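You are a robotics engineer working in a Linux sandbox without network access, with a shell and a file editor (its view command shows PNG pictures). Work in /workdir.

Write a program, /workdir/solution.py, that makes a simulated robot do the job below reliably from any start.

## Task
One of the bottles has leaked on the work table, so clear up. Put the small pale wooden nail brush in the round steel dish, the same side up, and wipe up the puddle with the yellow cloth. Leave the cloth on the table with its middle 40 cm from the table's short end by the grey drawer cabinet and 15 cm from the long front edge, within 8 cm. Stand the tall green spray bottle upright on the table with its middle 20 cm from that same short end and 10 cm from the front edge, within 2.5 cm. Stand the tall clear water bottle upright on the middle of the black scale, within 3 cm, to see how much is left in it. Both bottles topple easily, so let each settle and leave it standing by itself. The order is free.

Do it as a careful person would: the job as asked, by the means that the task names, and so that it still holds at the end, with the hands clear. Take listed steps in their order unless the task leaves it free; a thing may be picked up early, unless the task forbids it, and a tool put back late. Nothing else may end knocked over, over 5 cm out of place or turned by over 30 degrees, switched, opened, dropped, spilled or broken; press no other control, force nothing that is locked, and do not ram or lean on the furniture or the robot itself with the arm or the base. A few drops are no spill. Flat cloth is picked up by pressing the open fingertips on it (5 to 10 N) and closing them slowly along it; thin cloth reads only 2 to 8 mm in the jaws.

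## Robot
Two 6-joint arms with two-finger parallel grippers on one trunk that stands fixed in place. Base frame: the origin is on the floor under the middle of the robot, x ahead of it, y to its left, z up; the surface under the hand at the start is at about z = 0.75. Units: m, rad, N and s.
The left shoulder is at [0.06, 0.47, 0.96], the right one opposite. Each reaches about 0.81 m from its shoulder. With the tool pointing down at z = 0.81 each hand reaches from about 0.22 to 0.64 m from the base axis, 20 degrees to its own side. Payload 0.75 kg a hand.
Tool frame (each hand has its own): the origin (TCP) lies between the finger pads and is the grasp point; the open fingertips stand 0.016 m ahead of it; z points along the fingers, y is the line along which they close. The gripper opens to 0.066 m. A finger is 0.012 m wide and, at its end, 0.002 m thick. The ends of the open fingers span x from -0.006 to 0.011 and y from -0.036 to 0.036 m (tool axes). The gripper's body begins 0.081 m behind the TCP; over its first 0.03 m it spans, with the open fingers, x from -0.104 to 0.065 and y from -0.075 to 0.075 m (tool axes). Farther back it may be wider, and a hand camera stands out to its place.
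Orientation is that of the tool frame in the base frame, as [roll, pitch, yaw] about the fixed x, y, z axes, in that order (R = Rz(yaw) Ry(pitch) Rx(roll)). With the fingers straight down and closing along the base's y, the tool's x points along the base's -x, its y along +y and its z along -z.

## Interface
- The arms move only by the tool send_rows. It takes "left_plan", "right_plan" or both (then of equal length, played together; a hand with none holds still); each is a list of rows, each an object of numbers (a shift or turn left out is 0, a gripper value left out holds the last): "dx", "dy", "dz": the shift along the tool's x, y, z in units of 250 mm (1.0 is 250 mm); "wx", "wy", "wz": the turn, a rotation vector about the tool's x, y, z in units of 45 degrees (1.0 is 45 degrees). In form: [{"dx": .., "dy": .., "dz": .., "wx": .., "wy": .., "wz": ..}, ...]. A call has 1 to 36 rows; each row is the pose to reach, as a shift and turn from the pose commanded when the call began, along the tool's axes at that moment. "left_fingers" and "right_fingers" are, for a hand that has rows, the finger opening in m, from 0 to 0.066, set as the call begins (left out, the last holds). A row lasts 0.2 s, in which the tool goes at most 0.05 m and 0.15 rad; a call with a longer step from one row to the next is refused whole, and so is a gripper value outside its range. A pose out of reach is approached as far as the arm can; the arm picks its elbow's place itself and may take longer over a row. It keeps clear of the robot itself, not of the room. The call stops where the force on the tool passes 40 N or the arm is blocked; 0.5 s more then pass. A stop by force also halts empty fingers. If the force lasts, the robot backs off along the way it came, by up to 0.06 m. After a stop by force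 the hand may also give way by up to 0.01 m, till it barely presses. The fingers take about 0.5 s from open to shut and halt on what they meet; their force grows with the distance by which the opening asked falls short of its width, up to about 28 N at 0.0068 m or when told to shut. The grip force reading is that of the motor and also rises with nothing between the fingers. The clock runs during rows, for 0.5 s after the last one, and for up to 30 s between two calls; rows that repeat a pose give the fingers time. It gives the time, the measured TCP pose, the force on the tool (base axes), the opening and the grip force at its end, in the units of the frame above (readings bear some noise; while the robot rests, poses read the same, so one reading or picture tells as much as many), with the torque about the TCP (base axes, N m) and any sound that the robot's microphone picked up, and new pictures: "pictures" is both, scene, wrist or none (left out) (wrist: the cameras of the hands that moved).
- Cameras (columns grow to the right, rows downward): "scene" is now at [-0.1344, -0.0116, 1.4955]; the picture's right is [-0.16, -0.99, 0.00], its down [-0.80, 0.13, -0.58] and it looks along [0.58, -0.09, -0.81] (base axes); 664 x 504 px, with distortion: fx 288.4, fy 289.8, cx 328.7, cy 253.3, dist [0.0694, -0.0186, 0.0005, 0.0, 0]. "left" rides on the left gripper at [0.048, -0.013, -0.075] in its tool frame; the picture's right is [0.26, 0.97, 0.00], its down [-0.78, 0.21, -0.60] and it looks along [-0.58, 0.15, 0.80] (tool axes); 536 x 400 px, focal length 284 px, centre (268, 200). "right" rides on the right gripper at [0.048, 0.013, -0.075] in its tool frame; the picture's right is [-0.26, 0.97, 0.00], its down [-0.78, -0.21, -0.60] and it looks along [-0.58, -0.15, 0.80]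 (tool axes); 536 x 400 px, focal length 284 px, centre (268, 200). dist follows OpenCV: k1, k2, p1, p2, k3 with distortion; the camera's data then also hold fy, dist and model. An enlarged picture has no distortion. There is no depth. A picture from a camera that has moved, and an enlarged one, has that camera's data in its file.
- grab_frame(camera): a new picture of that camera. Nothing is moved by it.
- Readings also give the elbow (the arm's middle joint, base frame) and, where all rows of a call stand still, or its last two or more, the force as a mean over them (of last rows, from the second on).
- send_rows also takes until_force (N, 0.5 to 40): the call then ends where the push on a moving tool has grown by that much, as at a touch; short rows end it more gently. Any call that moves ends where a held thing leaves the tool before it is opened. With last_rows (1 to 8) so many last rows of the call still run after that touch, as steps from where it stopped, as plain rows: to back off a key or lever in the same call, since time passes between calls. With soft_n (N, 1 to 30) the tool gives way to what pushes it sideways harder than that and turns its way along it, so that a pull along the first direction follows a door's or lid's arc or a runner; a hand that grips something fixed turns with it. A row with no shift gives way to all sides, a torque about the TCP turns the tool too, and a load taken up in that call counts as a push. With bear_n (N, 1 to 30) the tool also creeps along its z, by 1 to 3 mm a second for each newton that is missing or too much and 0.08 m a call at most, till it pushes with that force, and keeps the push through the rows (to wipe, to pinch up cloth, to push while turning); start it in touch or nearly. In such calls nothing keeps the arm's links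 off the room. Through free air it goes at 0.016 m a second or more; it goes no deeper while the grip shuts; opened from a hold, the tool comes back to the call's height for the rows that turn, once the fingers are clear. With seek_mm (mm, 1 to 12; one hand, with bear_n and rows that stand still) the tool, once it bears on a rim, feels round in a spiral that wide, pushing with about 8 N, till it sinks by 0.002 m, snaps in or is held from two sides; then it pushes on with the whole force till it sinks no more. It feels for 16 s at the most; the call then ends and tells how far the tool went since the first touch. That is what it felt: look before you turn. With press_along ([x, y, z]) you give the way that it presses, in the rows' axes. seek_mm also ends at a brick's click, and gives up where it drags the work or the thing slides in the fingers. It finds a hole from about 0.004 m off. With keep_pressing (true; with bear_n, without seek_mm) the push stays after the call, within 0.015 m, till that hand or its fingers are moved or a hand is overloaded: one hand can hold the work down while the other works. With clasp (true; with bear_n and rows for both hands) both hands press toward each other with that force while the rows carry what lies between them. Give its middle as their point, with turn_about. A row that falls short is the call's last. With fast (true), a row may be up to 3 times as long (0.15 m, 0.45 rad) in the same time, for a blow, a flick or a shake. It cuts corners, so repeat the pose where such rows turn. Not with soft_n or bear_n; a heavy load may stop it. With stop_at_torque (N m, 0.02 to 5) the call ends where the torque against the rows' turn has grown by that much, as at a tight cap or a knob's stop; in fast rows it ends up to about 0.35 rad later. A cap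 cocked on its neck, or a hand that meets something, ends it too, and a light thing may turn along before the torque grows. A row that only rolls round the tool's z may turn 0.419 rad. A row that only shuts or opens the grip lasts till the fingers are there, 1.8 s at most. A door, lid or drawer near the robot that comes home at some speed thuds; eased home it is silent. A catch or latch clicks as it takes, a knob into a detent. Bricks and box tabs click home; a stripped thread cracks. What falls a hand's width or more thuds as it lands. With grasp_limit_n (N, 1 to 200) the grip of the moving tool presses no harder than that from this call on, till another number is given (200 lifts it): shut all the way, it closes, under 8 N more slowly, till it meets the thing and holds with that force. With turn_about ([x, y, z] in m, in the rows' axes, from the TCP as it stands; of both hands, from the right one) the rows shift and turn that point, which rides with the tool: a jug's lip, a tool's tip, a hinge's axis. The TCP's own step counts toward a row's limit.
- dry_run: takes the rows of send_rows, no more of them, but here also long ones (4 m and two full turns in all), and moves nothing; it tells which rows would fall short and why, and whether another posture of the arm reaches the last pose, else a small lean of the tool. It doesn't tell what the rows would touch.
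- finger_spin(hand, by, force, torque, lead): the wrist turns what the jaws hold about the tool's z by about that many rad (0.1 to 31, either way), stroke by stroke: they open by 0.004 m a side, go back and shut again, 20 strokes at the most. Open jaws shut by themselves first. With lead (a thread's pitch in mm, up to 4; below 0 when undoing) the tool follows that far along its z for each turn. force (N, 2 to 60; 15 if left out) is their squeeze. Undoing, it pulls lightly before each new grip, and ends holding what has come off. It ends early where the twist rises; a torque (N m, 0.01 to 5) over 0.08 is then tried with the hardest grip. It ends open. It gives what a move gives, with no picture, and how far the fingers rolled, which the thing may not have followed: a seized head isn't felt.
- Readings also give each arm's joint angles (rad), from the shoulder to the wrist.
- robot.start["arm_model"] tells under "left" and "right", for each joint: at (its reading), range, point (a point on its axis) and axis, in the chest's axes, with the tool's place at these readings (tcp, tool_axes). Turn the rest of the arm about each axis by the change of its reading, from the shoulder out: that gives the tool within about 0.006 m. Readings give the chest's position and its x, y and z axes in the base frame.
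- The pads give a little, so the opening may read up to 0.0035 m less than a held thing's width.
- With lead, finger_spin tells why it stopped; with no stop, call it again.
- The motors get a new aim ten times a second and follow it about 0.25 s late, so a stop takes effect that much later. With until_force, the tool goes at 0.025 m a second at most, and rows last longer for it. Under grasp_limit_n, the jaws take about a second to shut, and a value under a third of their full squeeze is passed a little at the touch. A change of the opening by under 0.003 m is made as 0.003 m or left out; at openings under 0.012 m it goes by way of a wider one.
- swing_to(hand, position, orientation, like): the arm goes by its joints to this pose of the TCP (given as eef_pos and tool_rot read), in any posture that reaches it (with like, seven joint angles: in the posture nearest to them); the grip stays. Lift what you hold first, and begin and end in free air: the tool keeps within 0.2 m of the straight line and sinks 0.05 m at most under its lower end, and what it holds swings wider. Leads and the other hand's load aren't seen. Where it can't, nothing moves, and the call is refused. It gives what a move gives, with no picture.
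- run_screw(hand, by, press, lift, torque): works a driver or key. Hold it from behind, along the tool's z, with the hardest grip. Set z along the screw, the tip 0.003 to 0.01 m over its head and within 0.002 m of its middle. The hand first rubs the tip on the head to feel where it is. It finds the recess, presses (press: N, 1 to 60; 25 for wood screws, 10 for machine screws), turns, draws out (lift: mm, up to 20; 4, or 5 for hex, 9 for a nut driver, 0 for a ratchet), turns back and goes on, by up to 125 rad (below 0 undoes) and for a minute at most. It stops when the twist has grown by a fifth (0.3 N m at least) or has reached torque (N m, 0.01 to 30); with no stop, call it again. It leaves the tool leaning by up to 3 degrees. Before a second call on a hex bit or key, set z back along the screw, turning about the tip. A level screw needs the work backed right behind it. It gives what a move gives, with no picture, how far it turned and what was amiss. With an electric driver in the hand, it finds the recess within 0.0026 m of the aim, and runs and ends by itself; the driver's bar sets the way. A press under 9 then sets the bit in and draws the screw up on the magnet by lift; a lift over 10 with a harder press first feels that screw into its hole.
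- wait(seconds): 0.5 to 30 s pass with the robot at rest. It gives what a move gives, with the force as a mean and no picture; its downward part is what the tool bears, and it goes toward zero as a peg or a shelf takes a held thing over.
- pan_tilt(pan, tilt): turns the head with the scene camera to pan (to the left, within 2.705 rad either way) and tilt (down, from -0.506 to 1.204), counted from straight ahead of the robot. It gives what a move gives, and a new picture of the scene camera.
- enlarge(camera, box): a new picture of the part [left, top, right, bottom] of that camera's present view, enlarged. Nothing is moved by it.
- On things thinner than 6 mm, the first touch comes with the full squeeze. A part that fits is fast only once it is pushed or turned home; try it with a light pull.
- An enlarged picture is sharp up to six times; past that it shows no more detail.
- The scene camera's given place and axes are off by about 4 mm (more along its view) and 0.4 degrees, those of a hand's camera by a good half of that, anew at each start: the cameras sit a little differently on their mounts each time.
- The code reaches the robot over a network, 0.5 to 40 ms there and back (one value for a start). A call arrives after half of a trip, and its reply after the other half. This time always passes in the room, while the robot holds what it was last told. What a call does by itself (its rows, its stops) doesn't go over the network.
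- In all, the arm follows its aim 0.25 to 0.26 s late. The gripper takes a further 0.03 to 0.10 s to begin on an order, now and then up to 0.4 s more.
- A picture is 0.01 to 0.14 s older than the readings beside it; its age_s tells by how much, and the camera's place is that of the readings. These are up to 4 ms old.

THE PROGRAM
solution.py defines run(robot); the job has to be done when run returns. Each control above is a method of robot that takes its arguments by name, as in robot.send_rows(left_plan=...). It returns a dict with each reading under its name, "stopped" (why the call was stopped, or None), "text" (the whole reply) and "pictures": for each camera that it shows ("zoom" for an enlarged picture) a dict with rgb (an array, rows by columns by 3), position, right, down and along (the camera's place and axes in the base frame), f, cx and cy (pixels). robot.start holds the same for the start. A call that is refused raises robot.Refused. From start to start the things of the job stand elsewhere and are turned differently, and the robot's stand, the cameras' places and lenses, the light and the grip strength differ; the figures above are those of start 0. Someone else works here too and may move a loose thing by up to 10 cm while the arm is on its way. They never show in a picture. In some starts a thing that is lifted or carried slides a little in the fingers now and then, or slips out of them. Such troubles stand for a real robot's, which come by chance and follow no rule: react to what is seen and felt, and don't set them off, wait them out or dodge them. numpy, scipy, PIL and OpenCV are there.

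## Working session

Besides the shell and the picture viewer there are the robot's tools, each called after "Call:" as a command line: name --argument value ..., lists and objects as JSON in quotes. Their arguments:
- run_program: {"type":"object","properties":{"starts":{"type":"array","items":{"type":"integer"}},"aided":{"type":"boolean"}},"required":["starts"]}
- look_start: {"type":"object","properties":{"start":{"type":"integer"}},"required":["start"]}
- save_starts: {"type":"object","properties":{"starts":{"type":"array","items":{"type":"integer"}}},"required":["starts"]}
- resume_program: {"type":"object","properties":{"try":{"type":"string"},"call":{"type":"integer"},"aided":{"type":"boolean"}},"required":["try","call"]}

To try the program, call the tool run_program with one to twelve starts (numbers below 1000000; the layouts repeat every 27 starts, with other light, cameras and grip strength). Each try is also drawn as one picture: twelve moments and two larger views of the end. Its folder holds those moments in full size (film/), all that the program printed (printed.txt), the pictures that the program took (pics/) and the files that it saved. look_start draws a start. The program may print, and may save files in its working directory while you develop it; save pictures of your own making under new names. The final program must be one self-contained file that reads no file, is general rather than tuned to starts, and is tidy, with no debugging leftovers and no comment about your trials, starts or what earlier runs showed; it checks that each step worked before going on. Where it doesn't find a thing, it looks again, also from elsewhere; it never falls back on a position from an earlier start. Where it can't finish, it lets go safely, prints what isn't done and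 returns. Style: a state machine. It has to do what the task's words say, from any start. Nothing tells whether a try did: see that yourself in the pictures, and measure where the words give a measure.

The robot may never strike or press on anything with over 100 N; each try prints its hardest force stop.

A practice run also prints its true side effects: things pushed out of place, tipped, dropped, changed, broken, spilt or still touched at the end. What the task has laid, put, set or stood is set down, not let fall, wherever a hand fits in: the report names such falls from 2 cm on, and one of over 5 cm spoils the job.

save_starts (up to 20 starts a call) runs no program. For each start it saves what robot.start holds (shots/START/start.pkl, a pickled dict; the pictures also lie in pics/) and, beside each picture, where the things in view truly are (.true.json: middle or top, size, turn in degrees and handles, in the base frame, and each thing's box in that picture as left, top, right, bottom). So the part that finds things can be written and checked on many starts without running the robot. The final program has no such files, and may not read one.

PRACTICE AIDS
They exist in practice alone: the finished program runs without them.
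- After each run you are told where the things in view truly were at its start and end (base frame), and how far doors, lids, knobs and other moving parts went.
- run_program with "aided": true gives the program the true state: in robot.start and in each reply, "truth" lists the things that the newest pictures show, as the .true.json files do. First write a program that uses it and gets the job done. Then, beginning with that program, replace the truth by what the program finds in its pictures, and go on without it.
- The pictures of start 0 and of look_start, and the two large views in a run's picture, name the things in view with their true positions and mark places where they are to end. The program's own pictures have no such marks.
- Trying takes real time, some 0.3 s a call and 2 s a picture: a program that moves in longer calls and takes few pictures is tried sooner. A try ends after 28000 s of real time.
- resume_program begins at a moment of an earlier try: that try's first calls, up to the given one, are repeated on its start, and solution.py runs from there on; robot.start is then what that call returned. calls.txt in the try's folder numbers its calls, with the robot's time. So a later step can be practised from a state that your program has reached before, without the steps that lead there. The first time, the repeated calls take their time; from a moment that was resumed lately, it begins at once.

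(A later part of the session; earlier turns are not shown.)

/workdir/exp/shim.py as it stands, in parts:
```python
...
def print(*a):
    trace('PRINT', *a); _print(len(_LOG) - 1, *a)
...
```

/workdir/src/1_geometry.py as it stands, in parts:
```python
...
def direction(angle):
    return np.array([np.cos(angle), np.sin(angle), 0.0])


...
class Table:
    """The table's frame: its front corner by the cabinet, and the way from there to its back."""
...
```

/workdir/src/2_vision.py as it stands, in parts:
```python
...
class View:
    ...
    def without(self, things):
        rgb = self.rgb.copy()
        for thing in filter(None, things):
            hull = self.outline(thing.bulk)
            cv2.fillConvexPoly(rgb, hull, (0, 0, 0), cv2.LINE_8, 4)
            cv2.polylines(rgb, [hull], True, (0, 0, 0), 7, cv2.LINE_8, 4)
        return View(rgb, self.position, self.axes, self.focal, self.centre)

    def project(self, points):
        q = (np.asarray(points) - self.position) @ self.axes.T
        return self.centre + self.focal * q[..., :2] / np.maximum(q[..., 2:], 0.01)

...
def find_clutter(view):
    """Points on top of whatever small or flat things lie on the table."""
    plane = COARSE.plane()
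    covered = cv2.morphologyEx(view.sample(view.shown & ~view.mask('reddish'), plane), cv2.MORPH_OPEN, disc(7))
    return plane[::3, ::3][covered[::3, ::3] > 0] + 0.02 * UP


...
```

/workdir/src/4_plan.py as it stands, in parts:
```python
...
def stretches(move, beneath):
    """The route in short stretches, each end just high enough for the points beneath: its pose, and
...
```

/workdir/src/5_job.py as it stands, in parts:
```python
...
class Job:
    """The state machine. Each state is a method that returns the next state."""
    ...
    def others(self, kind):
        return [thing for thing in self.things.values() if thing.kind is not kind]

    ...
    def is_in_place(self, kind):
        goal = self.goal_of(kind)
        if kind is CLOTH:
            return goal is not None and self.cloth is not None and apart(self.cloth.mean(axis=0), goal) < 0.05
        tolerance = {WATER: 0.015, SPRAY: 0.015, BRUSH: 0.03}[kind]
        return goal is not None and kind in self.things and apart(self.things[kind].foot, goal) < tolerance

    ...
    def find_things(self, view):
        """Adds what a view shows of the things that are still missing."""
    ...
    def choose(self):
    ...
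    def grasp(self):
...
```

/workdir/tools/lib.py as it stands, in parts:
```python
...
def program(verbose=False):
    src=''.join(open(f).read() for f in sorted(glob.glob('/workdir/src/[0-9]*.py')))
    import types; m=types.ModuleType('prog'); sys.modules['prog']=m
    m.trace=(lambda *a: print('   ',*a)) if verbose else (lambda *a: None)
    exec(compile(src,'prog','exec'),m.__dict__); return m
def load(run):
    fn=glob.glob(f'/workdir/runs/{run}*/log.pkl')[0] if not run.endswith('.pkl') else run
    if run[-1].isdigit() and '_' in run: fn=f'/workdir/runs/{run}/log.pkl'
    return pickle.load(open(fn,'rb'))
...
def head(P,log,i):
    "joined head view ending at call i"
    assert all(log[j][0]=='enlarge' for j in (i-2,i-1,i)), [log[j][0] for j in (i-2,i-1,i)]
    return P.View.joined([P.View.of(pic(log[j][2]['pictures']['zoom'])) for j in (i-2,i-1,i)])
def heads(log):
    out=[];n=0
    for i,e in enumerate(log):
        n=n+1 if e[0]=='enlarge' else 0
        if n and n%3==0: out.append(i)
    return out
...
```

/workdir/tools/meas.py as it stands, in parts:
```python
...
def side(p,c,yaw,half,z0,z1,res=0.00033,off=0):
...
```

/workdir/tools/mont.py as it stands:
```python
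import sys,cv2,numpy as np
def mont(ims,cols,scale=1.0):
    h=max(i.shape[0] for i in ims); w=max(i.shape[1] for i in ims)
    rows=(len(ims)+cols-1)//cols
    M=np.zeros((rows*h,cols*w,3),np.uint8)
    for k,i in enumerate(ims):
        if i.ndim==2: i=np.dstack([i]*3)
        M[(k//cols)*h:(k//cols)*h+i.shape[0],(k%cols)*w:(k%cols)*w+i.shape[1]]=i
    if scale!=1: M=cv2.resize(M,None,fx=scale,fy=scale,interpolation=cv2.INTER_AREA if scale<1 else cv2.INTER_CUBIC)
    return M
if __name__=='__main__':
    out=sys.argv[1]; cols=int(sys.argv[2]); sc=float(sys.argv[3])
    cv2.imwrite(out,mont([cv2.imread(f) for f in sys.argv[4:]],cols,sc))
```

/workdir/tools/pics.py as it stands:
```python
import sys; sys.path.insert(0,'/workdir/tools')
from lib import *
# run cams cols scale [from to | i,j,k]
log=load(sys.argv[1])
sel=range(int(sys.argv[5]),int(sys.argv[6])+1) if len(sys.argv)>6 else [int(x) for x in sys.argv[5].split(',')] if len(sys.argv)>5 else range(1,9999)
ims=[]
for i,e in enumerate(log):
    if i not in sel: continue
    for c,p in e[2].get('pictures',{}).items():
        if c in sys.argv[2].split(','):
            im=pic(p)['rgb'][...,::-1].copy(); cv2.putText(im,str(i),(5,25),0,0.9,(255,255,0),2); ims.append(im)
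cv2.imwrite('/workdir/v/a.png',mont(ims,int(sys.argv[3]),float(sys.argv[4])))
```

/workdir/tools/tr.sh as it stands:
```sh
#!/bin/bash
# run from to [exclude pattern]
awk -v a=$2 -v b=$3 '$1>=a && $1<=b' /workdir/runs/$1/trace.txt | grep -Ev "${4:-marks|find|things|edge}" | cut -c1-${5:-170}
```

```bash
cd /workdir && cat > tools/t_plan.py <<'EOF'
import sys,time,glob; sys.path.insert(0,'/workdir/tools')
from lib import *
P=program()
class R:
    Refused=Exception
ims=[]
for fn in sorted(glob.glob('/workdir/runs/006*/log.pkl'))+sorted(glob.glob('/workdir/runs/011*/log.pkl')):
    log=load(fn); name=fn.split('/')[-2]
    R.start=log[0][2]; J=P.Job(R)
    J.chart=head(P,log,heads(log)[0]); J.find_things(J.chart)
    w=J.things[P.WATER].foot; J.table=P.Table(w+[-0.17,0.6,0],0.); s=name[9:]
    cl=P.find_clutter(J.chart.without(J.things.values()))
    im=J.chart.rgb.copy()
    for p in J.chart.project(cl-[0,0,0.02]): cv2.circle(im,tuple(int(v) for v in p),2,(0,255,255),-1)
    ims.append(im[150:,250:1450,::-1])
    for i in range(7):
        t0=time.time(); st=J.choose(); m=J.move
        if st==J.finish: s+=' FINISH'; break
        s+=' | %s %s h%.1f l%.2f>%.1f c%.1f r%d %.1fs'%(m.thing.kind.name[:5],m.arm.side[0],m.grasp.heading,np.arcsin(m.grasp.R[:,2]@P.direction(m.grasp.heading)),m.release.heading,m.cost,len(m.route),time.time()-t0)
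        if m.thing.kind is P.CLOTH: s+=' wl %.2f'%np.arcsin(m.release.R[:,2]@P.direction(m.release.heading)); break
        ben=np.vstack([cl]+[t.bulk for t in J.others(m.thing.kind)])
        s+=' '+''.join('_' if b else '^' for p,b in P.stretches(m,ben))
        J.things[m.thing.kind]=m.goal
        if not J.is_in_place(m.thing.kind): s+=' %s'%m.goal.foot[:2].round(2)
    print(s,flush=True)
cv2.imwrite('/workdir/v/a.png',mont(ims[::4],2,0.7))
EOF
time python tools/t_plan.py
```

```text
109 | water r h2.1 l0.30>1.2 c1.0 r2 0.1s _^^^^^^ | brush l h-1.9 l-0.15>-2.2 c1.7 r2 0.6s ___^^^^^^^^^^ | spray r h0.0 l0.45>0.9 c0.8 r2 0.6s _____ [0.34 0.05] | spray l h-2.2 l0.00>-1.0 c0.4 r2 0.0s ___________ | cloth l h-0.9 l0.30>-0.8 c0.0 r2 0.1s wl 0.00
110 | water r h1.6 l0.15>1.3 c0.4 r2 0.1s ^^^^^^^ | brush l h0.8 l0.15>0.2 c0.9 r2 0.9s ____^^^^^^^^ | spray r h0.0 l0.55>0.3 c0.8 r2 0.6s _____ [0.36 0.02] | spray l h0.3 l0.30>0.3 c0.8 r2 0.0s __________ | cloth l h-1.4 l0.55>-0.8 c0.0 r2 0.2s wl 0.00
111 | water r h0.0 l0.00>0.0 c0.1 r2 0.1s _^^^^^^ | brush l h0.8 l-0.45>2.0 c2.0 r2 0.7s __^^^^^^^^^ | spray r h-0.0 l0.55>1.2 c1.0 r2 1.3s __________ [0.29 0.1 ] | spray l h-2.0 l0.00>-1.4 c0.2 r2 0.0s ______ | cloth l h-0.6 l0.55>0.0 c0.0 r2 0.2s wl 0.00
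112 | water r h1.0 l0.00>1.0 c0.0 r2 0.1s _^^^^^^ | brush l h0.5 l0.00>0.5 c0.7 r2 0.8s _____^^^^^ | spray r h0.0 l0.55>0.9 c1.2 r2 1.1s ______ [0.39 0.07] | spray l h-2.2 l0.00>-1.3 c0.5 r2 0.0s _________ | cloth l h-0.5 l0.45>0.0 c0.0 r2 0.1s wl -0.15
113 | water r h0.5 l0.15>0.5 c0.3 r2 0.1s _^^^^^^ | brush l h-1.1 l0.00>-0.8 c0.6 r2 0.5s _______^^^^^ | spray l h0.0 l0.15>0.0 c0.5 r2 0.0s ^^__________ | cloth l h-1.4 l0.55>-0.8 c0.0 r2 0.1s wl 0.00
114 | water r h0.5 l0.00>0.5 c0.1 r2 0.1s _^^^^^^ | brush l h0.6 l0.00>0.6 c0.6 r2 0.8s _____^^^^^ | spray l h0.0 l0.15>0.0 c0.3 r2 0.0s __________ | cloth l h-0.4 l0.30>0.0 c0.0 r2 0.1s wl -0.15
115 | water r h0.5 l0.00>0.5 c0.0 r2 0.1s _^^^^^^ | brush l h-1.7 l0.00>-1.1 c0.7 r2 0.9s ______^^^^^ | spray l h0.0 l0.45>0.0 c0.7 r2 0.0s __________ | cloth l h-1.0 l0.45>0.0 c0.0 r2 0.1s wl -0.15
116 | water r h0.0 l0.00>0.0 c0.1 r2 0.1s _^^^^^^ | brush l h0.6 l0.00>0.6 c0.8 r2 0.7s _______^^^^^ | spray r h0.0 l0.55>0.9 c1.0 r2 1.3s _________ [0.36 0.07] | spray l h-2.2 l0.00>-1.6 c0.3 r2 0.0s _______ | cloth l h-0.6 l0.45>-0.8 c0.0 r2 0.1s wl -0.15
125 | water r h0.5 l0.00>0.5 c0.0 r2 0.1s _^^^^^^ | brush l h-0.3 l0.00>-0.3 c0.5 r2 0.4s ______^^^^^ | spray l h-0.0 l0.45>-0.0 c0.7 r2 0.0s __________ | cloth l h-0.5 l0.15>0.0 c0.0 r2 0.1s wl -0.45
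127 | water r h1.0 l0.00>1.0 c0.0 r2 0.1s _^^^^^^ | brush l h-1.3 l0.00>-0.7 c0.6 r2 0.4s ____^^^^^ | spray l h0.0 l0.15>0.0 c0.5 r2 0.0s ____________ | cloth l h-0.5 l0.15>0.0 c0.0 r2 0.1s wl -0.45
130 | water r h0.5 l0.00>0.5 c0.0 r2 0.1s _^^^^^^ | spray l h0.0 l0.15>-0.3 c0.4 r2 5.2s _____ [0.32 0.02] | brush l h-1.1 l0.00>-0.8 c0.5 r2 0.1s ______^^^^^^ | spray l h-0.3 l0.15>-0.3 c0.3 r2 0.0s __________ | cloth l h-0.5 l0.00>0.0 c0.0 r2 0.1s wl -0.45
132 | water r h1.6 l0.00>1.3 c0.2 r2 0.1s ^^^^^^^ | brush l h1.7 l-0.45>2.3 c2.6 r2 0.2s _^^^^^^^^^^^^^ | spray r h-0.0 l0.30>0.9 c0.6 r2 1.0s ____ [0.36 0.  ] | spray l h-2.2 l0.45>-1.3 c1.2 r2 0.0s __________ | cloth l h-1.0 l0.55>-0.4 c0.0 r3 0.1s wl 0.00
0 | water r h0.5 l0.00>0.5 c0.0 r2 0.1s _^^^^^^ | brush l h0.4 l0.15>-0.5 c0.9 r2 0.9s _^^^^^^^^^ | spray r h0.0 l0.55>1.2 c1.2 r2 0.9s _________ [0.29 0.12] | spray l h-1.9 l0.00>-1.3 c0.2 r2 0.0s _____ | cloth l h-0.6 l0.55>-1.2 c0.0 r2 0.2s wl -0.15
1 | water r h2.1 l0.30>1.2 c1.0 r2 0.1s _^^^^^^ | brush l h-1.9 l-0.15>-2.5 c2.1 r2 0.5s ___^^^^^^^^^^ | spray r h0.0 l0.45>0.9 c0.8 r2 0.6s ^____ [0.39 0.02] | spray l h-2.2 l0.45>-1.3 c1.2 r2 0.0s ___________ | cloth l h-0.9 l0.30>-0.4 c0.0 r3 0.1s wl 0.00
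109 | water r h2.1 l0.30>1.2 c1.0 r2 0.1s _^^^^^^ | brush l h-1.9 l-0.15>-2.2 c1.7 r2 0.6s ___^^^^^^^^^^ | spray r h0.0 l0.45>0.9 c0.8 r2 0.6s _____ [0.34 0.05] | spray l h-2.2 l0.00>-1.0 c0.4 r2 0.0s ___________ | cloth l h-0.9 l0.30>-0.8 c0.0 r2 0.1s wl 0.00
12 | water r h1.0 l0.00>1.0 c0.0 r2 0.1s _^^^^^^ | brush l h-0.2 l0.00>-0.2 c0.4 r2 0.1s _^^^^^ | spray r h0.0 l0.55>0.9 c1.2 r2 0.8s _____ [0.39 0.07] | spray l h-2.2 l0.00>-1.3 c0.5 r2 0.0s _________ | cloth l h-0.5 l0.45>-0.8 c0.0 r2 0.1s wl -0.30
17 | water r h0.5 l0.00>0.5 c0.0 r2 0.1s _^^^^^^ | brush l h-0.3 l0.00>-0.3 c0.5 r2 0.4s ______^^^^^ | spray l h0.0 l0.30>0.0 c0.7 r2 0.0s __________ | cloth l h-0.5 l0.15>0.0 c0.0 r2 0.1s wl -0.45
19 | water r h1.0 l0.00>1.0 c0.0 r2 0.1s _^^^^^^ | brush l h-1.3 l0.00>-0.7 c0.6 r2 0.4s ____^^^^^ | spray l h0.0 l0.15>0.0 c0.5 r2 0.0s ____________ | cloth l h-0.5 l0.00>0.0 c0.0 r2 0.1s wl -0.45
22 | water r h0.5 l0.00>0.5 c0.0 r2 0.1s _^^^^^^ | spray l h0.0 l0.15>-0.6 c0.4 r2 5.2s ____ [0.34 0.02] | brush l h-1.1 l0.00>-0.8 c0.5 r2 0.1s ______^^^^^^ | spray l h-0.6 l0.15>-0.6 c0.2 r2 0.0s __________ | cloth l h-0.5 l0.00>0.0 c0.0 r2 0.1s wl -0.45
23 | water r h0.5 l0.00>0.5 c0.0 r2 0.1s _^^^^^^ | brush l h-0.2 l0.00>0.4 c0.2 r2 21.5s ____ [0.39 0.19] | brush l h-2.7 l-0.45>2.3 c2.2 r2 0.6s _____^^_^^^^^ | spray l h0.0 l0.45>0.0 c0.7 r2 0.0s _________ | cloth l h-1.4 l0.30>-1.2 c0.0 r2 0.1s wl 0.00
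3 | water r h0.0 l0.00>0.0 c0.1 r2 0.1s _^^^^^^ | brush l h-2.3 l-0.15>-2.6 c1.9 r2 0.8s __^^^^^^^^^ | spray r h-0.0 l0.55>1.2 c1.2 r2 1.3s ___________ [0.29 0.12] | spray l h-2.0 l0.00>-1.4 c0.2 r2 0.0s _____ | cloth l h-0.6 l0.45>-0.8 c0.0 r2 0.2s wl -0.15
4 | water r h1.0 l0.00>1.0 c0.0 r2 0.1s _^^^^^^ | brush l h0.5 l0.00>0.5 c0.7 r2 0.8s _____^^^^^ | spray r h0.0 l0.55>0.9 c1.2 r2 1.2s ______ [0.39 0.07] | spray l h-2.2 l0.00>-1.3 c0.5 r2 0.0s ________ | cloth l h-0.5 l0.45>0.0 c0.0 r2 0.1s wl -0.15
6 | water r h0.5 l0.00>0.5 c0.0 r2 0.1s _^^^^^^ | brush l h0.6 l0.00>0.6 c0.7 r2 0.8s _____^^^^^ | spray l h0.0 l0.15>0.0 c0.4 r2 0.0s __________ | cloth l h-0.4 l0.30>0.0 c0.0 r2 0.1s wl -0.15
real	1m23.978s
user	1m22.439s
sys	0m2.206s
```

View /workdir/v/a.png

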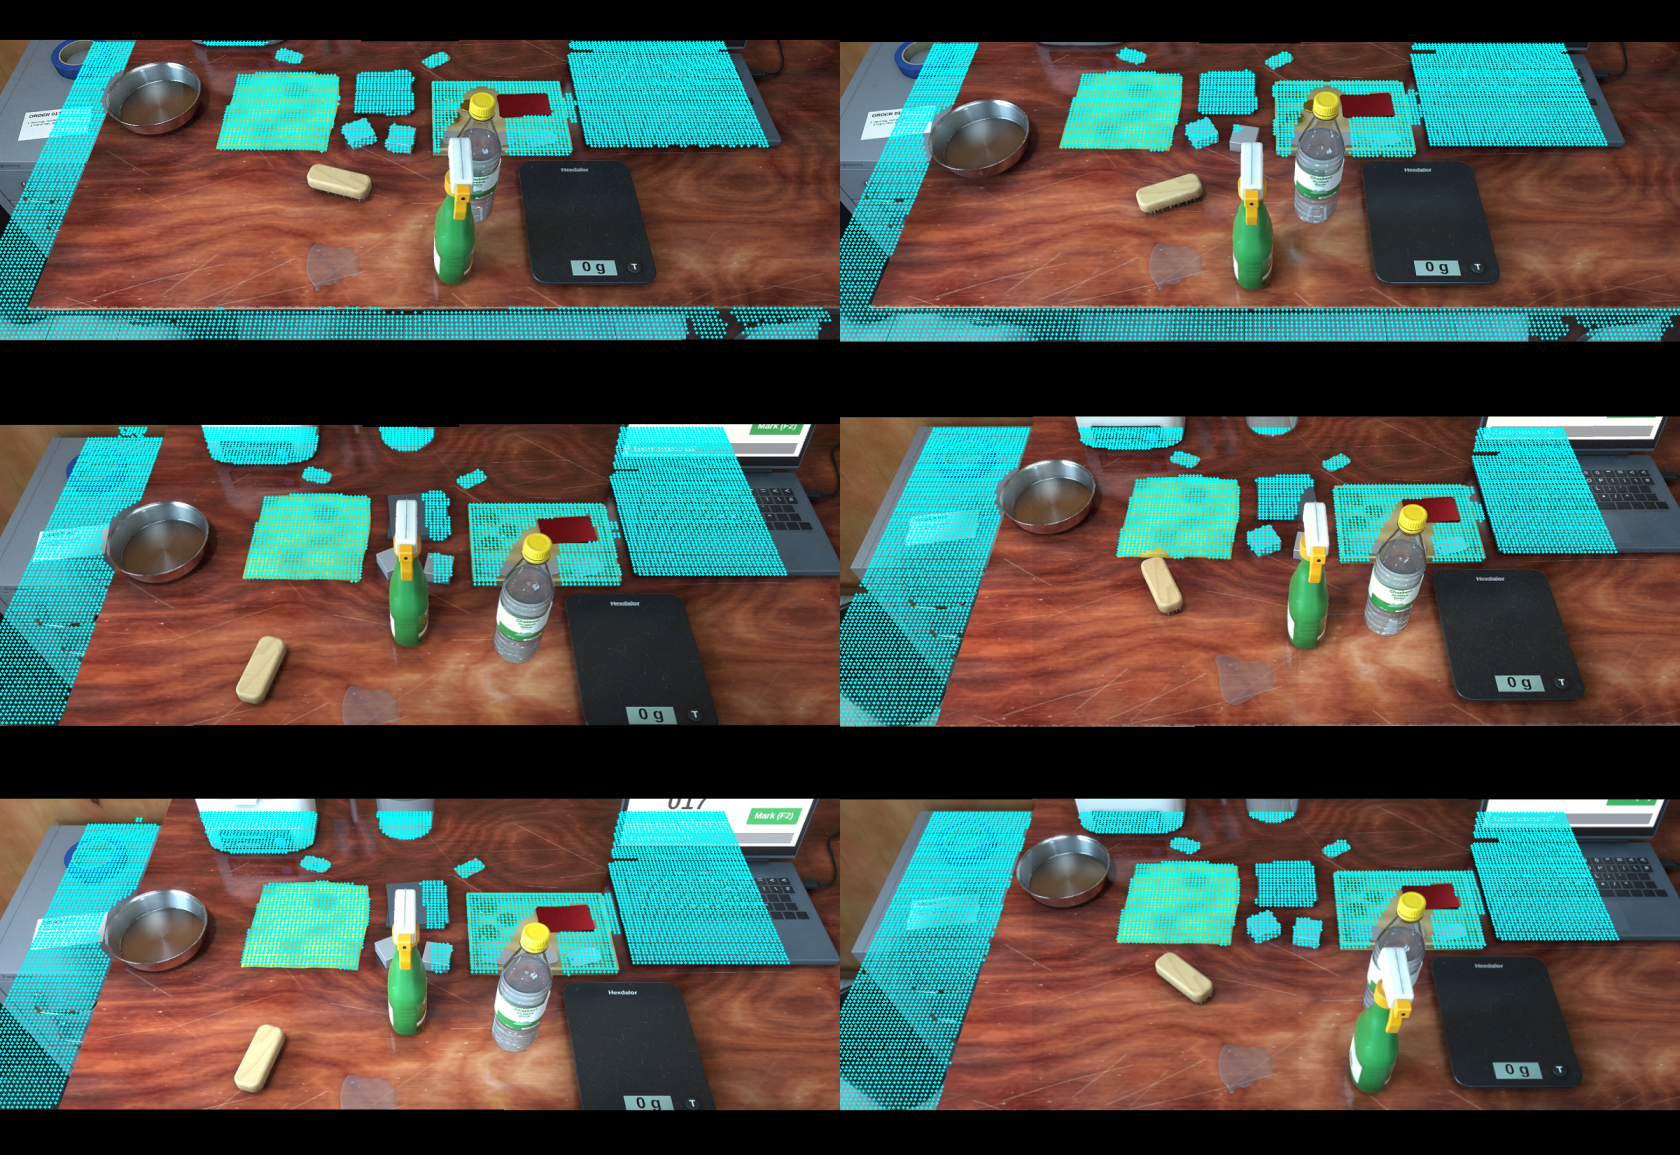

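Call:
run_program --starts '[0,23,24,22]' --aided true

```text
start 0: the program ran to its end; ended at 284 s after 320 calls; force stops 0; side effects: none; picture: runs/014_start0/film.png
truly, at the start (base frame, m): soot brush middle [0.438, 0.143, 0.767], turned 25.0 degrees; dish top [0.614, 0.338, 0.764], turned 39.0 degrees; yellow wiping cloth middle [0.598, 0.128, 0.751], its own corners [[0.509, 0.221, 0.751], [0.504, 0.044, 0.752], [0.681, 0.037, 0.751], [0.687, 0.214, 0.751]], 100% lying open; work table front strip top [0.35, -0.14, 0.75], turned -90.0 degrees; surface cleaner middle [0.37, -0.065, 0.862], turned 0.0 degrees; water bottle middle [0.39, -0.18, 0.856], turned -90.0 degrees; kitchen scale pan top [0.378, -0.34, 0.768], turned -90.0 degrees; surface cleaner trigger middle [0.339, -0.065, 0.93], turned to -0.0 degrees (shut 0.0, open 20.0); lid middle [0.39, -0.18, 0.96], turned -90.0 degrees; aluminium block middle [0.522, -0.075, 0.76], turned -101.0 degrees; steel tag middle [0.527, -0.167, 0.755], turned -99.0 degrees; aluminium block middle [0.534, -0.007, 0.76], turned -63.0 degrees; steel tag middle [0.527, -0.233, 0.755], turned -84.0 degrees; kitchen scale middle [0.36, -0.34, 0.759], turned -90.0 degrees; brass disc middle [0.577, -0.157, 0.755], turned -90.0 degrees; steel tag middle [0.527, -0.299, 0.755], turned -73.0 degrees
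truly, at the end (base frame, m): soot brush middle [0.615, 0.341, 0.781], turned 24.0 degrees; dish top [0.614, 0.338, 0.764], turned 39.0 degrees; yellow wiping cloth middle [0.367, 0.019, 0.761], its own corners [[0.324, 0.026, 0.754], [0.359, -0.012, 0.753], [0.453, 0.013, 0.751], [0.338, 0.061, 0.752]], 39% lying open; work table front strip top [0.35, -0.14, 0.75], turned -90.0 degrees; surface cleaner middle [0.322, 0.222, 0.862], turned 101.0 degrees; water bottle middle [0.366, -0.343, 0.874], turned -91.0 degrees; lid middle [0.366, -0.343, 0.978], turned -91.0 degrees; surface cleaner trigger middle [0.327, 0.192, 0.93], turned to -0.0 degrees (shut 0.0, open 20.0); tray side clamp middle [0.391, -0.735, 0.976], slid to 0.0 (shut 0.0, open 0.064); kitchen scale tare button middle [0.274, -0.395, 0.769], slid to -0.0 (shut 0.0, open 0.002); kitchen scale middle [0.36, -0.34, 0.759], turned -90.0 degrees; steel tag middle [0.527, -0.299, 0.755], turned -73.0 degrees
truly, parts that move: surface cleaner trigger turns from 0 (shut) to 20 (open) degrees: -0 at the start, -0 to -0 on the way, -0 at the end; kitchen scale tare button slides from 0 (shut) to 2 (open) mm: -0 at the start, -0 to -0 on the way, -0 at the end; tray side clamp slides from 0 (shut) to 64 (open) mm: 0 at the start, 0 to 0 on the way, 0 at the end; bath start button slides from 0 (shut) to 2 (open) mm: -0 at the start, -0 to -0 on the way, -0 at the end; bath lid turns from 0 (shut) to 100 (open) degrees: -0 at the start, -0 to -0 on the way, -0 at the end
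320 The job is done.

start 23: the program ran to its end; ended at 354 s after 406 calls; force stops 0; side effects: none; picture: runs/014_start23/film.png
truly, at the start (base frame, m): soot brush middle [0.428, 0.252, 0.767], turned -12.0 degrees; dish top [0.669, 0.41, 0.764], turned 98.0 degrees; yellow wiping cloth middle [0.648, 0.178, 0.751], its own corners [[0.559, 0.271, 0.751], [0.554, 0.094, 0.752], [0.731, 0.087, 0.751], [0.737, 0.264, 0.751]], 100% lying open; work table front strip top [0.4, -0.09, 0.75], turned -90.0 degrees; surface cleaner middle [0.494, 0.084, 0.862], turned 0.0 degrees; water bottle middle [0.44, -0.13, 0.856], turned -90.0 degrees; kitchen scale pan top [0.428, -0.29, 0.768], turned -90.0 degrees; lid middle [0.44, -0.13, 0.96], turned -90.0 degrees; surface cleaner trigger middle [0.463, 0.084, 0.93], turned to -0.0 degrees (shut 0.0, open 20.0); kitchen scale middle [0.41, -0.29, 0.759], turned -90.0 degrees; aluminium block middle [0.572, -0.025, 0.76], turned -101.0 degrees; steel tag middle [0.577, -0.117, 0.755], turned -99.0 degrees; kitchen scale tare button middle [0.324, -0.345, 0.769], slid to -0.0 (shut 0.0, open 0.002); aluminium block middle [0.584, 0.043, 0.76], turned -63.0 degrees; brass disc middle [0.627, -0.107, 0.755], turned -90.0 degrees; steel tag middle [0.577, -0.249, 0.755], turned -73.0 degrees
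truly, at the end (base frame, m): soot brush middle [0.56, 0.303, 0.767], turned -24.0 degrees; dish top [0.669, 0.41, 0.764], turned 98.0 degrees; yellow wiping cloth middle [0.648, 0.178, 0.751], its own corners [[0.559, 0.271, 0.751], [0.554, 0.094, 0.752], [0.731, 0.087, 0.751], [0.737, 0.264, 0.751]], 100% lying open; work table front strip top [0.4, -0.09, 0.75], turned -90.0 degrees; surface cleaner middle [0.494, 0.084, 0.862], turned 0.0 degrees; water bottle middle [0.42, -0.293, 0.874], turned -90.0 degrees; surface cleaner trigger middle [0.463, 0.084, 0.93], turned to -0.0 degrees (shut 0.0, open 20.0); lid middle [0.42, -0.293, 0.978], turned -90.0 degrees; tray side clamp middle [0.441, -0.685, 0.976], slid to 0.0 (shut 0.0, open 0.064); kitchen scale tare button middle [0.324, -0.345, 0.769], slid to -0.0 (shut 0.0, open 0.002); aluminium block middle [0.584, 0.043, 0.76], turned -63.0 degrees; kitchen scale middle [0.41, -0.29, 0.759], turned -90.0 degrees; aluminium block middle [0.572, -0.025, 0.76], turned -101.0 degrees
truly, parts that move: surface cleaner trigger turns from 0 (shut) to 20 (open) degrees: -0 at the start, -0 to -0 on the way, -0 at the end; kitchen scale tare button slides from 0 (shut) to 2 (open) mm: -0 at the start, -0 to -0 on the way, -0 at the end; tray side clamp slides from 0 (shut) to 64 (open) mm: 0 at the start, 0 to 0 on the way, 0 at the end; bath start button slides from 0 (shut) to 2 (open) mm: -0 at the start, -0 to -0 on the way, -0 at the end; bath lid turns from 0 (shut) to 100 (open) degrees: -0 at the start, -0 to -0 on the way, -0 at the end
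244 approach: the left hand does not get to its place
257 approach: the spray bottle is no longer where it was
270 approach: the spray bottle is no longer where it was
283 approach: the spray bottle is no longer where it was
296 approach: the spray bottle is no longer where it was
309 approach: the spray bottle is no longer where it was
322 approach: the spray bottle is no longer where it was
341 approach: the left hand does not get to its place
363 approach: the left hand does not get to its place
381 approach: the left hand does not get to its place
399 approach: the left hand does not get to its place
406 Not done: the brush is not in its place; the spray bottle is not in its place; the cloth is not in its place; the puddle is not wiped up.

start 24: the program ran to its end; ended at 358 s after 277 calls; force stops 0; side effects: none; picture: runs/014_start24/film.png
truly, at the start (base frame, m): soot brush middle [0.52, 0.074, 0.767], turned 99.0 degrees; dish top [0.696, 0.408, 0.764], turned 11.0 degrees; yellow wiping cloth middle [0.648, 0.178, 0.751], its own corners [[0.559, 0.271, 0.751], [0.554, 0.094, 0.752], [0.731, 0.087, 0.751], [0.737, 0.264, 0.751]], 100% lying open; work table front strip top [0.4, -0.09, 0.75], turned -90.0 degrees; surface cleaner middle [0.419, -0.057, 0.862], turned 0.0 degrees; water bottle middle [0.44, -0.13, 0.856], turned -90.0 degrees; kitchen scale pan top [0.428, -0.29, 0.768], turned -90.0 degrees; surface cleaner trigger middle [0.389, -0.057, 0.93], turned to -0.0 degrees (shut 0.0, open 20.0); lid middle [0.44, -0.13, 0.96], turned -90.0 degrees; kitchen scale middle [0.41, -0.29, 0.759], turned -90.0 degrees; kitchen scale tare button middle [0.324, -0.345, 0.769], slid to -0.0 (shut 0.0, open 0.002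); aluminium block middle [0.572, -0.025, 0.76], turned -101.0 degrees; steel tag middle [0.577, -0.117, 0.755], turned -99.0 degrees; aluminium block middle [0.584, 0.043, 0.76], turned -63.0 degrees; steel tag middle [0.577, -0.249, 0.755], turned -73.0 degrees; brass disc middle [0.627, -0.107, 0.755], turned -90.0 degrees
truly, at the end (base frame, m): soot brush middle [0.694, 0.413, 0.781], turned 135.0 degrees; dish top [0.696, 0.408, 0.764], turned 11.0 degrees; yellow wiping cloth middle [0.538, 0.051, 0.761], its own corners [[0.501, 0.034, 0.755], [0.617, 0.058, 0.772], [0.551, 0.087, 0.753], [0.504, 0.045, 0.751]], 39% lying open; work table front strip top [0.4, -0.09, 0.75], turned -90.0 degrees; surface cleaner middle [0.419, -0.057, 0.862], turned 0.0 degrees; water bottle middle [0.42, -0.292, 0.874], turned -107.0 degrees; lid middle [0.42, -0.292, 0.978], turned -107.0 degrees; tray side clamp middle [0.44, -0.685, 0.976], slid to 0.0 (shut 0.0, open 0.064); kitchen scale tare button middle [0.324, -0.345, 0.769], slid to -0.0 (shut 0.0, open 0.002); kitchen scale middle [0.41, -0.29, 0.759], turned -90.0 degrees; surface cleaner trigger middle [0.389, -0.057, 0.93], turned to -0.0 degrees (shut 0.0, open 20.0)
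truly, parts that move: surface cleaner trigger turns from 0 (shut) to 20 (open) degrees: -0 at the start, -0 to -0 on the way, -0 at the end; kitchen scale tare button slides from 0 (shut) to 2 (open) mm: -0 at the start, -0 to -0 on the way, -0 at the end; tray side clamp slides from 0 (shut) to 64 (open) mm: 0 at the start, 0 to 0 on the way, 0 at the end; bath start button slides from 0 (shut) to 2 (open) mm: -0 at the start, -0 to -0 on the way, -0 at the end; bath lid turns from 0 (shut) to 100 (open) degrees: -0 at the start, -0 to -0 on the way, -0 at the end; top drawer slides from 0 (shut) to 315 (open) mm: 0 at the start, 0 to 0 on the way, 0 at the end
277 Not done: the spray bottle is not in its place; the puddle is not wiped up.

start 22: the program ran to its end; ended at 349 s after 379 calls; force stops 0; side effects: none; picture: runs/014_start22/film.png
truly, at the start (base frame, m): soot brush middle [0.299, 0.185, 0.767], turned 116.0 degrees; dish top [0.532, 0.394, 0.764], turned -154.0 degrees; yellow wiping cloth middle [0.548, 0.178, 0.751], its own corners [[0.459, 0.271, 0.751], [0.454, 0.094, 0.752], [0.631, 0.087, 0.751], [0.637, 0.264, 0.751]], 100% lying open; work table front strip top [0.3, -0.09, 0.75], turned -90.0 degrees; surface cleaner middle [0.381, 0.091, 0.862], turned 0.0 degrees; water bottle middle [0.34, -0.13, 0.856], turned -90.0 degrees; kitchen scale pan top [0.328, -0.29, 0.768], turned -90.0 degrees; lid middle [0.34, -0.13, 0.96], turned -90.0 degrees; surface cleaner trigger middle [0.35, 0.091, 0.93], turned to -0.0 degrees (shut 0.0, open 20.0); steel parts dish middle [0.532, 0.394, 0.771], turned -154.0 degrees; aluminium block middle [0.472, -0.025, 0.76], turned -101.0 degrees; steel tag middle [0.477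, -0.117, 0.755], turned -99.0 degrees; aluminium block middle [0.484, 0.043, 0.76], turned -63.0 degrees; kitchen scale middle [0.31, -0.29, 0.759], turned -90.0 degrees; steel tag middle [0.477, -0.183, 0.755], turned -84.0 degrees; brass disc middle [0.527, -0.107, 0.755], turned -90.0 degrees
truly, at the end (base frame, m): soot brush middle [0.535, 0.397, 0.781], turned 133.0 degrees; dish top [0.532, 0.394, 0.764], turned -154.0 degrees; yellow wiping cloth middle [0.309, 0.079, 0.761], its own corners [[0.238, 0.104, 0.751], [0.264, 0.037, 0.751], [0.388, 0.073, 0.751], [0.289, 0.091, 0.751]], 37% lying open; work table front strip top [0.3, -0.09, 0.75], turned -90.0 degrees; surface cleaner middle [0.274, 0.276, 0.862], turned -9.0 degrees; water bottle middle [0.321, -0.289, 0.874], turned -90.0 degrees; lid middle [0.321, -0.289, 0.978], turned -90.0 degrees; surface cleaner trigger middle [0.244, 0.28, 0.93], turned to -0.0 degrees (shut 0.0, open 20.0); tray side clamp middle [0.34, -0.685, 0.976], slid to 0.0 (shut 0.0, open 0.064); kitchen scale tare button middle [0.224, -0.345, 0.769], slid to -0.0 (shut 0.0, open 0.002); kitchen scale middle [0.31, -0.29, 0.759], turned -90.0 degrees; steel parts dish middle [0.532, 0.394, 0.771], turned -154.0 degrees; laptop middle [0.57, -0.475, 0.759], turned -90.0 degrees; steel tag middle [0.477, -0.249, 0.755], turned -73.0 degrees
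truly, parts that move: surface cleaner trigger turns from 0 (shut) to 20 (open) degrees: -0 at the start, -0 to -0 on the way, -0 at the end; kitchen scale tare button slides from 0 (shut) to 2 (open) mm: -0 at the start, -0 to -0 on the way, -0 at the end; tray side clamp slides from 0 (shut) to 64 (open) mm: 0 at the start, 0 to 0 on the way, 0 at the end; bath start button slides from 0 (shut) to 2 (open) mm: -0 at the start, -0 to -0 on the way, -0 at the end; bath lid turns from 0 (shut) to 100 (open) degrees: -0 at the start, -0 to -0 on the way, -0 at the end
142 carry: the spray bottle has slid in the fingers
379 The job is done.
```

```bash
cd /workdir && tools/tr.sh 014_start23 55 275 "marks|find|edge|uncovered| at |look|slide"
```

```text
58 TRUTH water bottle [ 0.419 -0.295  0.888] -90.000 0 [0.782, 0.995]
62 state set_down
63 TRUTH water bottle [ 0.42  -0.294  0.881] -90.000 0 [0.774, 0.988]
64 TRUTH water bottle [ 0.42  -0.293  0.875] -90.000 0 [0.768, 0.981]
65 down [-1.0435 -0.7908  3.6742]
69 state survey
73 things {'scale': (array([ 0.4015, -0.2843,  0.75  ]), 0.02706178741733987), 'spray bottle': (array([0.4822, 0.0842, 0.75  ]), 0.15558553757655239), 'dish': (array([0.6
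73 state choose
73 state approach
73 move brush left [0.4216 0.2549 0.775 ] -0.207 0.000 [0.388 0.192 0.775] 0.393 2 0.221
80 refit 0.940 [-0.8722 -2.6106  0.    ] 0.054
84 refit 0.944 [0.0356 0.0403 0.    ] -0.122
85 state grasp
86 last 0.833 [0.1168 1.303  0.    ] 1.266
89 state carry
90 TRUTH soot brush [0.429 0.254 0.781] -12.000 1 [0.764, 0.799]
95 TRUTH soot brush [0.421 0.236 0.788] 0.000 1 [0.77, 0.806]
100 TRUTH soot brush [0.409 0.212 0.784] 11.000 0 [0.767, 0.801]
105 TRUTH soot brush [0.396 0.191 0.784] 23.000 0 [0.767, 0.801]
109 state set_down
110 TRUTH soot brush [0.394 0.192 0.777] 23.000 0 [0.76, 0.794]
111 TRUTH soot brush [0.394 0.192 0.767] 23.000 0 [0.75, 0.784]
112 down [-0.987   0.0225 -8.4874]
116 state survey
120 things {'scale': (array([ 0.4014, -0.2843,  0.75  ]), -0.15887425101489386), 'spray bottle': (array([0.4833, 0.0842, 0.75  ]), 0.1851050080334783), 'dish': (array([0.
120 state choose
120 state approach
120 move brush left [0.3889 0.1932 0.775 ] -2.754 0.450 [0.66  0.408 0.789] 2.029 2 2.345
127 refit 0.945 [-1.657  -0.3011  0.    ] 0.196
131 refit 0.901 [ 0.3668 -0.3799  0.    ] -1.711
133 state grasp
134 last 0.768 [1.2577 1.1798 0.    ] -0.251
136 TRUTH soot brush [0.395 0.189 0.768] 21.000 0 [0.751, 0.785]
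137 state carry
138 TRUTH soot brush [0.398 0.188 0.783] 22.000 1 [0.765, 0.8]
143 TRUTH soot brush [0.416 0.21  0.782] 15.000 0 [0.765, 0.799]
148 TRUTH soot brush [0.439 0.228 0.781] 7.000 1 [0.763, 0.798]
153 TRUTH soot brush [0.462 0.244 0.782] 1.000 0 [0.765, 0.8]
158 TRUTH soot brush [0.483 0.262 0.8  ] -6.000 1 [0.783, 0.818]
163 TRUTH soot brush [0.504 0.28  0.799] -14.000 1 [0.781, 0.818]
168 TRUTH soot brush [0.52  0.289 0.801] -18.000 0 [0.783, 0.818]
173 TRUTH soot brush [0.522 0.291 0.801] -18.000 1 [0.784, 0.818]
175 TRUTH soot brush [0.525 0.292 0.804] -18.000 1 [0.786, 0.821]
181 TRUTH soot brush [0.528 0.293 0.806] -19.000 2 [0.788, 0.824]
182 TRUTH soot brush [0.53  0.293 0.808] -20.000 2 [0.79, 0.826]
189 TRUTH soot brush [0.533 0.294 0.81 ] -20.000 3 [0.792, 0.828]
191 TRUTH soot brush [0.536 0.295 0.81 ] -21.000 4 [0.791, 0.828]
197 TRUTH soot brush [0.539 0.297 0.809] -21.000 5 [0.791, 0.828]
200 TRUTH soot brush [0.542 0.299 0.809] -22.000 5 [0.79, 0.828]
206 TRUTH soot brush [0.545 0.3   0.81 ] -22.000 6 [0.791, 0.829]
213 TRUTH soot brush [0.548 0.301 0.81 ] -23.000 7 [0.79, 0.829]
215 TRUTH soot brush [0.551 0.302 0.809] -24.000 8 [0.789, 0.829]
220 state set_down
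221 TRUTH soot brush [0.554 0.303 0.81 ] -24.000 8 [0.79, 0.829]
222 TRUTH soot brush [0.558 0.302 0.781] -24.000 8 [0.76, 0.801]
223 TRUTH soot brush [0.559 0.302 0.768] -24.000 4 [0.75, 0.786]
224 down [-104.1314 -104.6592  -12.8473]
228 state survey
232 things {'scale': (array([ 0.4014, -0.2841,  0.75  ]), -0.21717370600962352), 'spray bottle': (array([0.4822, 0.0842, 0.75  ]), 0.16996377036398558), 'dish': (array([0
232 state choose
232 state approach
232 move spray bottle left [0.4912 0.0842 0.957 ] 0.003 0.450 [0.3772 0.2695 0.957 ] 0.003 2 0.707
239 refit 0.787 [2.4473 2.9526 0.    ] -4.101
244 PRINT approach: the left hand does not get to its place
244 state recover
244 state survey
250 things {'scale': (array([ 0.4016, -0.2844,  0.75  ]), -0.013891471718277494), 'spray bottle': (array([0.4832, 0.0844, 0.75  ]), 0.7536008964713814), 'dish': (array([0
250 state choose
250 state approach
250 move spray bottle left [0.4922 0.0845 0.957 ] 0.013 0.450 [0.3772 0.2696 0.957 ] 0.013 2 0.721
257 refit 0.816 [ 11.3109 -24.0081   0.    ] 8.423
257 PRINT approach: the spray bottle is no longer where it was
257 state recover
257 state survey
263 things {'scale': (array([ 0.4015, -0.2845,  0.75  ]), -0.007828585302303058), 'spray bottle': (array([0.4834, 0.0844, 0.75  ]), 0.3954872286307786), 'dish': (array([0
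263 state choose
263 state approach
263 move spray bottle left [0.4924 0.0844 0.957 ] 0.007 0.450 [0.3772 0.2695 0.957 ] 0.007 2 0.718
270 refit 0.829 [  9.02   -23.0197   0.    ] 7.745
270 PRINT approach: the spray bottle is no longer where it was
270 state recover
270 state survey
```

```bash
cd /workdir && tools/tr.sh 014_start24 0 300 "marks|edge|uncovered| at |look|slide|TRUTH|find" 330; grep cpu runs/014*/trace.txt
```

```text
0 state survey
9 table Table(corner=array([0.3762, 0.4724, 0.75  ]), inward=-0.008726646259971549)
9 things {'scale': (array([ 0.4014, -0.2885,  0.75  ]), 180.08344657599392), 'water bottle': (array([ 0.4323, -0.1285,  0.75  ]), 0.0), 'spray bottle': (array([ 0.4107, -0.056 ,  0.75  ]), 0.09172103020718046), 'dish': (array([0.686, 0.408, 0.75 ]), 0.0), 'brush': (array([0.512 , 0.0765, 0.75  ]), 99.71009745568101)}
9 state choose
9 state approach
9 move water bottle right [ 0.4323 -0.1285  0.955 ] 1.571 0.000 [ 0.4134 -0.2884  0.973 ] 1.271 2 0.196
17 refit 0.809 [-0.3335 -0.4356  0.    ] 0.000
21 refit 0.829 [0.0636 0.5491 0.    ] 0.000
22 state grasp
23 last 0.836 [0.4378 0.1776 0.    ] 0.000
26 state carry
65 state set_down
68 down [-2.06   -2.1419 -0.1379]
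72 state survey
76 things {'scale': (array([ 0.4016, -0.2883,  0.75  ]), 0.05394915541925102), 'spray bottle': (array([ 0.4109, -0.0558,  0.75  ]), 0.3066675540549181), 'dish': (array([0.686, 0.408, 0.75 ]), 0.0), 'brush': (array([0.5121, 0.0765, 0.75  ]), 99.87643266850269), 'water bottle': (array([ 0.413 , -0.2903,  0.768 ]), 0.0)}
76 state choose
76 state approach
76 move brush left [0.5121 0.0765 0.775 ] 1.743 0.450 [0.686 0.408 0.789] 2.343 2 2.575
83 refit 0.941 [-1.195   0.4711  0.    ] -1.184
86 refit 0.939 [ 0.8692 -1.9523  0.    ] 0.495
88 state grasp
89 last 0.928 [-1.096  -0.2036  0.    ] 1.544
92 state carry
162 state set_down
165 down [ 1.5906  0.2467 -2.6151]
169 state survey
173 things {'scale': (array([ 0.4016, -0.2883,  0.75  ]), 0.1511828786630928), 'spray bottle': (array([ 0.4097, -0.056 ,  0.75  ]), 0.21434335271300725), 'dish': (array([0.686, 0.408, 0.75 ]), 0.0), 'water bottle': (array([ 0.4128, -0.2903,  0.768 ]), 0.0), 'brush': (array([0.6886, 0.4167, 0.764 ]), 135.20149678742092)}
173 state choose
173 state pinch
173 move cloth left [0.634 0.178 0.768] -0.471 0.550 [0.4077 0.0715 0.768 ] 1.571 2 0.000
183 under 1.000
189 state wipe
197 state inspect
201 wet [(4205, array([0.3427, 0.0714, 0.75  ])), (76, array([0.3878, 0.0945, 0.75  ]))]
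201 state wipe
209 state inspect
213 wet [(3759, array([0.3436, 0.0755, 0.75  ]))]
213 state wipe
221 state inspect
225 wet [(3097, array([0.3387, 0.0808, 0.75  ]))]
225 state wipe
233 state inspect
237 wet [(2886, array([0.3367, 0.0798, 0.75  ]))]
237 state wipe
245 state inspect
249 wet [(2810, array([0.3361, 0.0795, 0.75  ]))]
249 state wipe
257 state inspect
261 wet [(2809, array([0.3362, 0.0796, 0.75  ]))]
261 state lay_down
273 state survey
277 things {'scale': (array([ 0.4016, -0.2883,  0.75  ]), 0.1644601039992017), 'spray bottle': (array([ 0.4107, -0.0558,  0.75  ]), -0.10411860953737158), 'dish': (array([0.686, 0.408, 0.75 ]), 0.0), 'water bottle': (array([ 0.4131, -0.2903,  0.768 ]), 0.0), 'brush': (array([0.6879, 0.4165, 0.764 ]), 135.3718905723353)}
277 state choose
277 state finish
277 PRINT Not done: the spray bottle is not in its place; the puddle is not wiped up.
277 cpu 28.799 rss MB 354
runs/014_start0/trace.txt:320 cpu 38.029 rss MB 392
runs/014_start22/trace.txt:379 cpu 49.431 rss MB 388
runs/014_start23/trace.txt:406 cpu 153.581 rss MB 381
runs/014_start24/trace.txt:277 cpu 28.799 rss MB 354
```

```bash
cd /workdir && tools/tr.sh 014_start24 0 10 "xxx"; python tools/pics.py 014_start24 left 2 1.2 0 12; python - <<'EOF'
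import sys; sys.path.insert(0,'/workdir/tools')
from lib import *
np.set_printoptions(precision=2,suppress=True,linewidth=200)
log=load('014_start23')
for k,v in log[0][2]['arm_model']['left'].items(): print(k,v)
for i in [120,127,138,153,163,168,173,190,215,224,226,228,232,234,239,240,243,244,246,252,257]:
    print(i,log[i][0],np.array(log[i][2].get('left_joint angles',[0])),log[i][2].get('left_eef_pos'))
EOF
```

```text
0 state survey
1 TRUTH soot brush [0.52  0.074 0.767] 99.000 0 [0.75, 0.784]
1 TRUTH dish [0.696 0.408 0.764] 11.000 None None
1 TRUTH yellow wiping cloth [0.648 0.178 0.751] None None None
1 TRUTH surface cleaner [ 0.419 -0.057  0.862] 0.000 0 [0.75, 0.975]
1 TRUTH water bottle [ 0.44  -0.13   0.856] -90.000 0 [0.75, 0.963]
1 TRUTH kitchen scale [ 0.41  -0.29   0.759] -90.000 0 [0.75, 0.768]
1 at right [ 0.3406 -0.0953  1.0455] [ 0.8  1.  -4.5] 0.066
2 at left [0.3286 0.4419 1.1196] [-1.4  1.9 -0.4] 0.066
3 at right [ 0.3267 -0.4436  1.1231] [-3.3 -3.6  3.1] 0.066
7 find water bottle 0.856
7 find scale 0.908
7 find water bottle 0.856
7 find spray bottle 0.727
7 find dish 0.629
7 find brush 0.872
7 edge 0.792
8 at left [0.421  0.1387 1.0413] [ 1.  -1.3 -8.7] 0.066
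9 marks 262
9 look left True [-1.3175  0.2834  1.3952] [-7.5382 -4.934  -2.56  ]
9 edge 0.792
9 edge 0.950
9 table Table(corner=array([0.3762, 0.4724, 0.75  ]), inward=-0.008726646259971549)
9 things {'scale': (array([ 0.4014, -0.2885,  0.75  ]), 180.08344657599392), 'water bottle': (array([ 0.4323, -0.1285,  0.75  ]), 0.0), 'spray bottle': (array([ 0.4107, -
9 state choose
9 state approach
9 move water bottle right [ 0.4323 -0.1285  0.955 ] 1.571 0.000 [ 0.4134 -0.2884  0.973 ] 1.271 2 0.196
10 at left [0.3288 0.4385 1.1182] [-1.1847 -1.4728 -1.76  ] 0.066
at [0.52569, 0.18832, 0.0, 1.39661, 0.0, 1.56818, 0.52465]
range [[-3.05433, 3.05433], [-1.81514, 1.22173], [0.0, 0.0], [0.03491, 3.10669], [-3.05433, 3.05433], [-1.8326, 2.19911], [-3.05433, 3.05433]]
point [[0.06, 0.47, -0.0481], [0.06, 0.47, 0.0], [0.06, 0.47, 0.0], [0.1592, 0.4125, 0.2836], [0.3321, 0.3121, 0.2808], [0.4186, 0.2619, 0.2794], [0.4176, 0.2625, 0.1746]]
axis [[0.0, 0.0, -1.0], [0.5019, 0.865, 0.0], [0.0, 0.0, 0.0], [0.5019, 0.865, 0.0], [-0.8649, 0.5018, 0.014], [0.5019, 0.865, 0.0], [0.0099, -0.0057, 0.9999]]
slides [False, False, False, False, False, False, False]
tcp [0.4167, 0.2631, 0.0796]
tool_axes [[-1.0, 0.0003, 0.0091], [0.0004, 1.0, 0.0057], [-0.0091, 0.0057, -0.9999]]
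120 enlarge [0] None
127 grab_frame [0] None
138 send_rows [ 0.86  0.51  0.    1.89 -0.63  0.69 -1.41] [0.396, 0.194, 0.7881]
153 send_rows [ 0.6   0.48  0.    1.95 -0.58  0.41 -2.02] [0.462, 0.2493, 0.7891]
163 send_rows [ 0.41  0.47  0.    1.89 -0.13  0.37 -2.84] [0.5061, 0.2852, 0.8077]
168 send_rows [ 0.37  0.48  0.    1.85 -0.03  0.36 -3.05] [0.522, 0.2944, 0.8087]
173 send_rows [ 0.36  0.49  0.    1.85 -0.03  0.37 -3.06] [0.5236, 0.2959, 0.8093]
190 send_rows [ 0.36  0.49  0.    1.8  -0.1   0.4  -3.06] [0.5356, 0.2997, 0.818]
215 send_rows [ 0.35  0.52  0.    1.76 -0.19  0.41 -3.06] [0.5517, 0.3065, 0.8172]
224 send_rows [ 0.35  0.63  0.    1.75 -0.3   0.28 -2.96] [0.5598, 0.3076, 0.7741]
226 send_rows [ 0.35  0.64  0.    1.75 -0.3   0.28 -2.96] [0.5583, 0.3086, 0.7701]
228 send_rows [ 0.47 -0.19  0.    1.9  -0.18  0.96 -3.05] [0.4211, 0.3194, 1.0487]
232 enlarge [0] None
234 grab_frame [0] None
239 grab_frame [0] None
240 send_rows [ 0.53 -0.2   0.    1.89 -0.23  0.97 -3.06] [0.416, 0.3061, 1.0553]
243 send_rows [ 0.6  -0.17  0.    1.89 -0.31  0.96 -3.06] [0.4143, 0.2895, 1.051]
244 send_rows [ 0.61 -0.17  0.    1.89 -0.32  0.96 -3.06] [0.4141, 0.287, 1.05]
246 enlarge [0] None
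252 grab_frame [0] None
257 grab_frame [0] None
```

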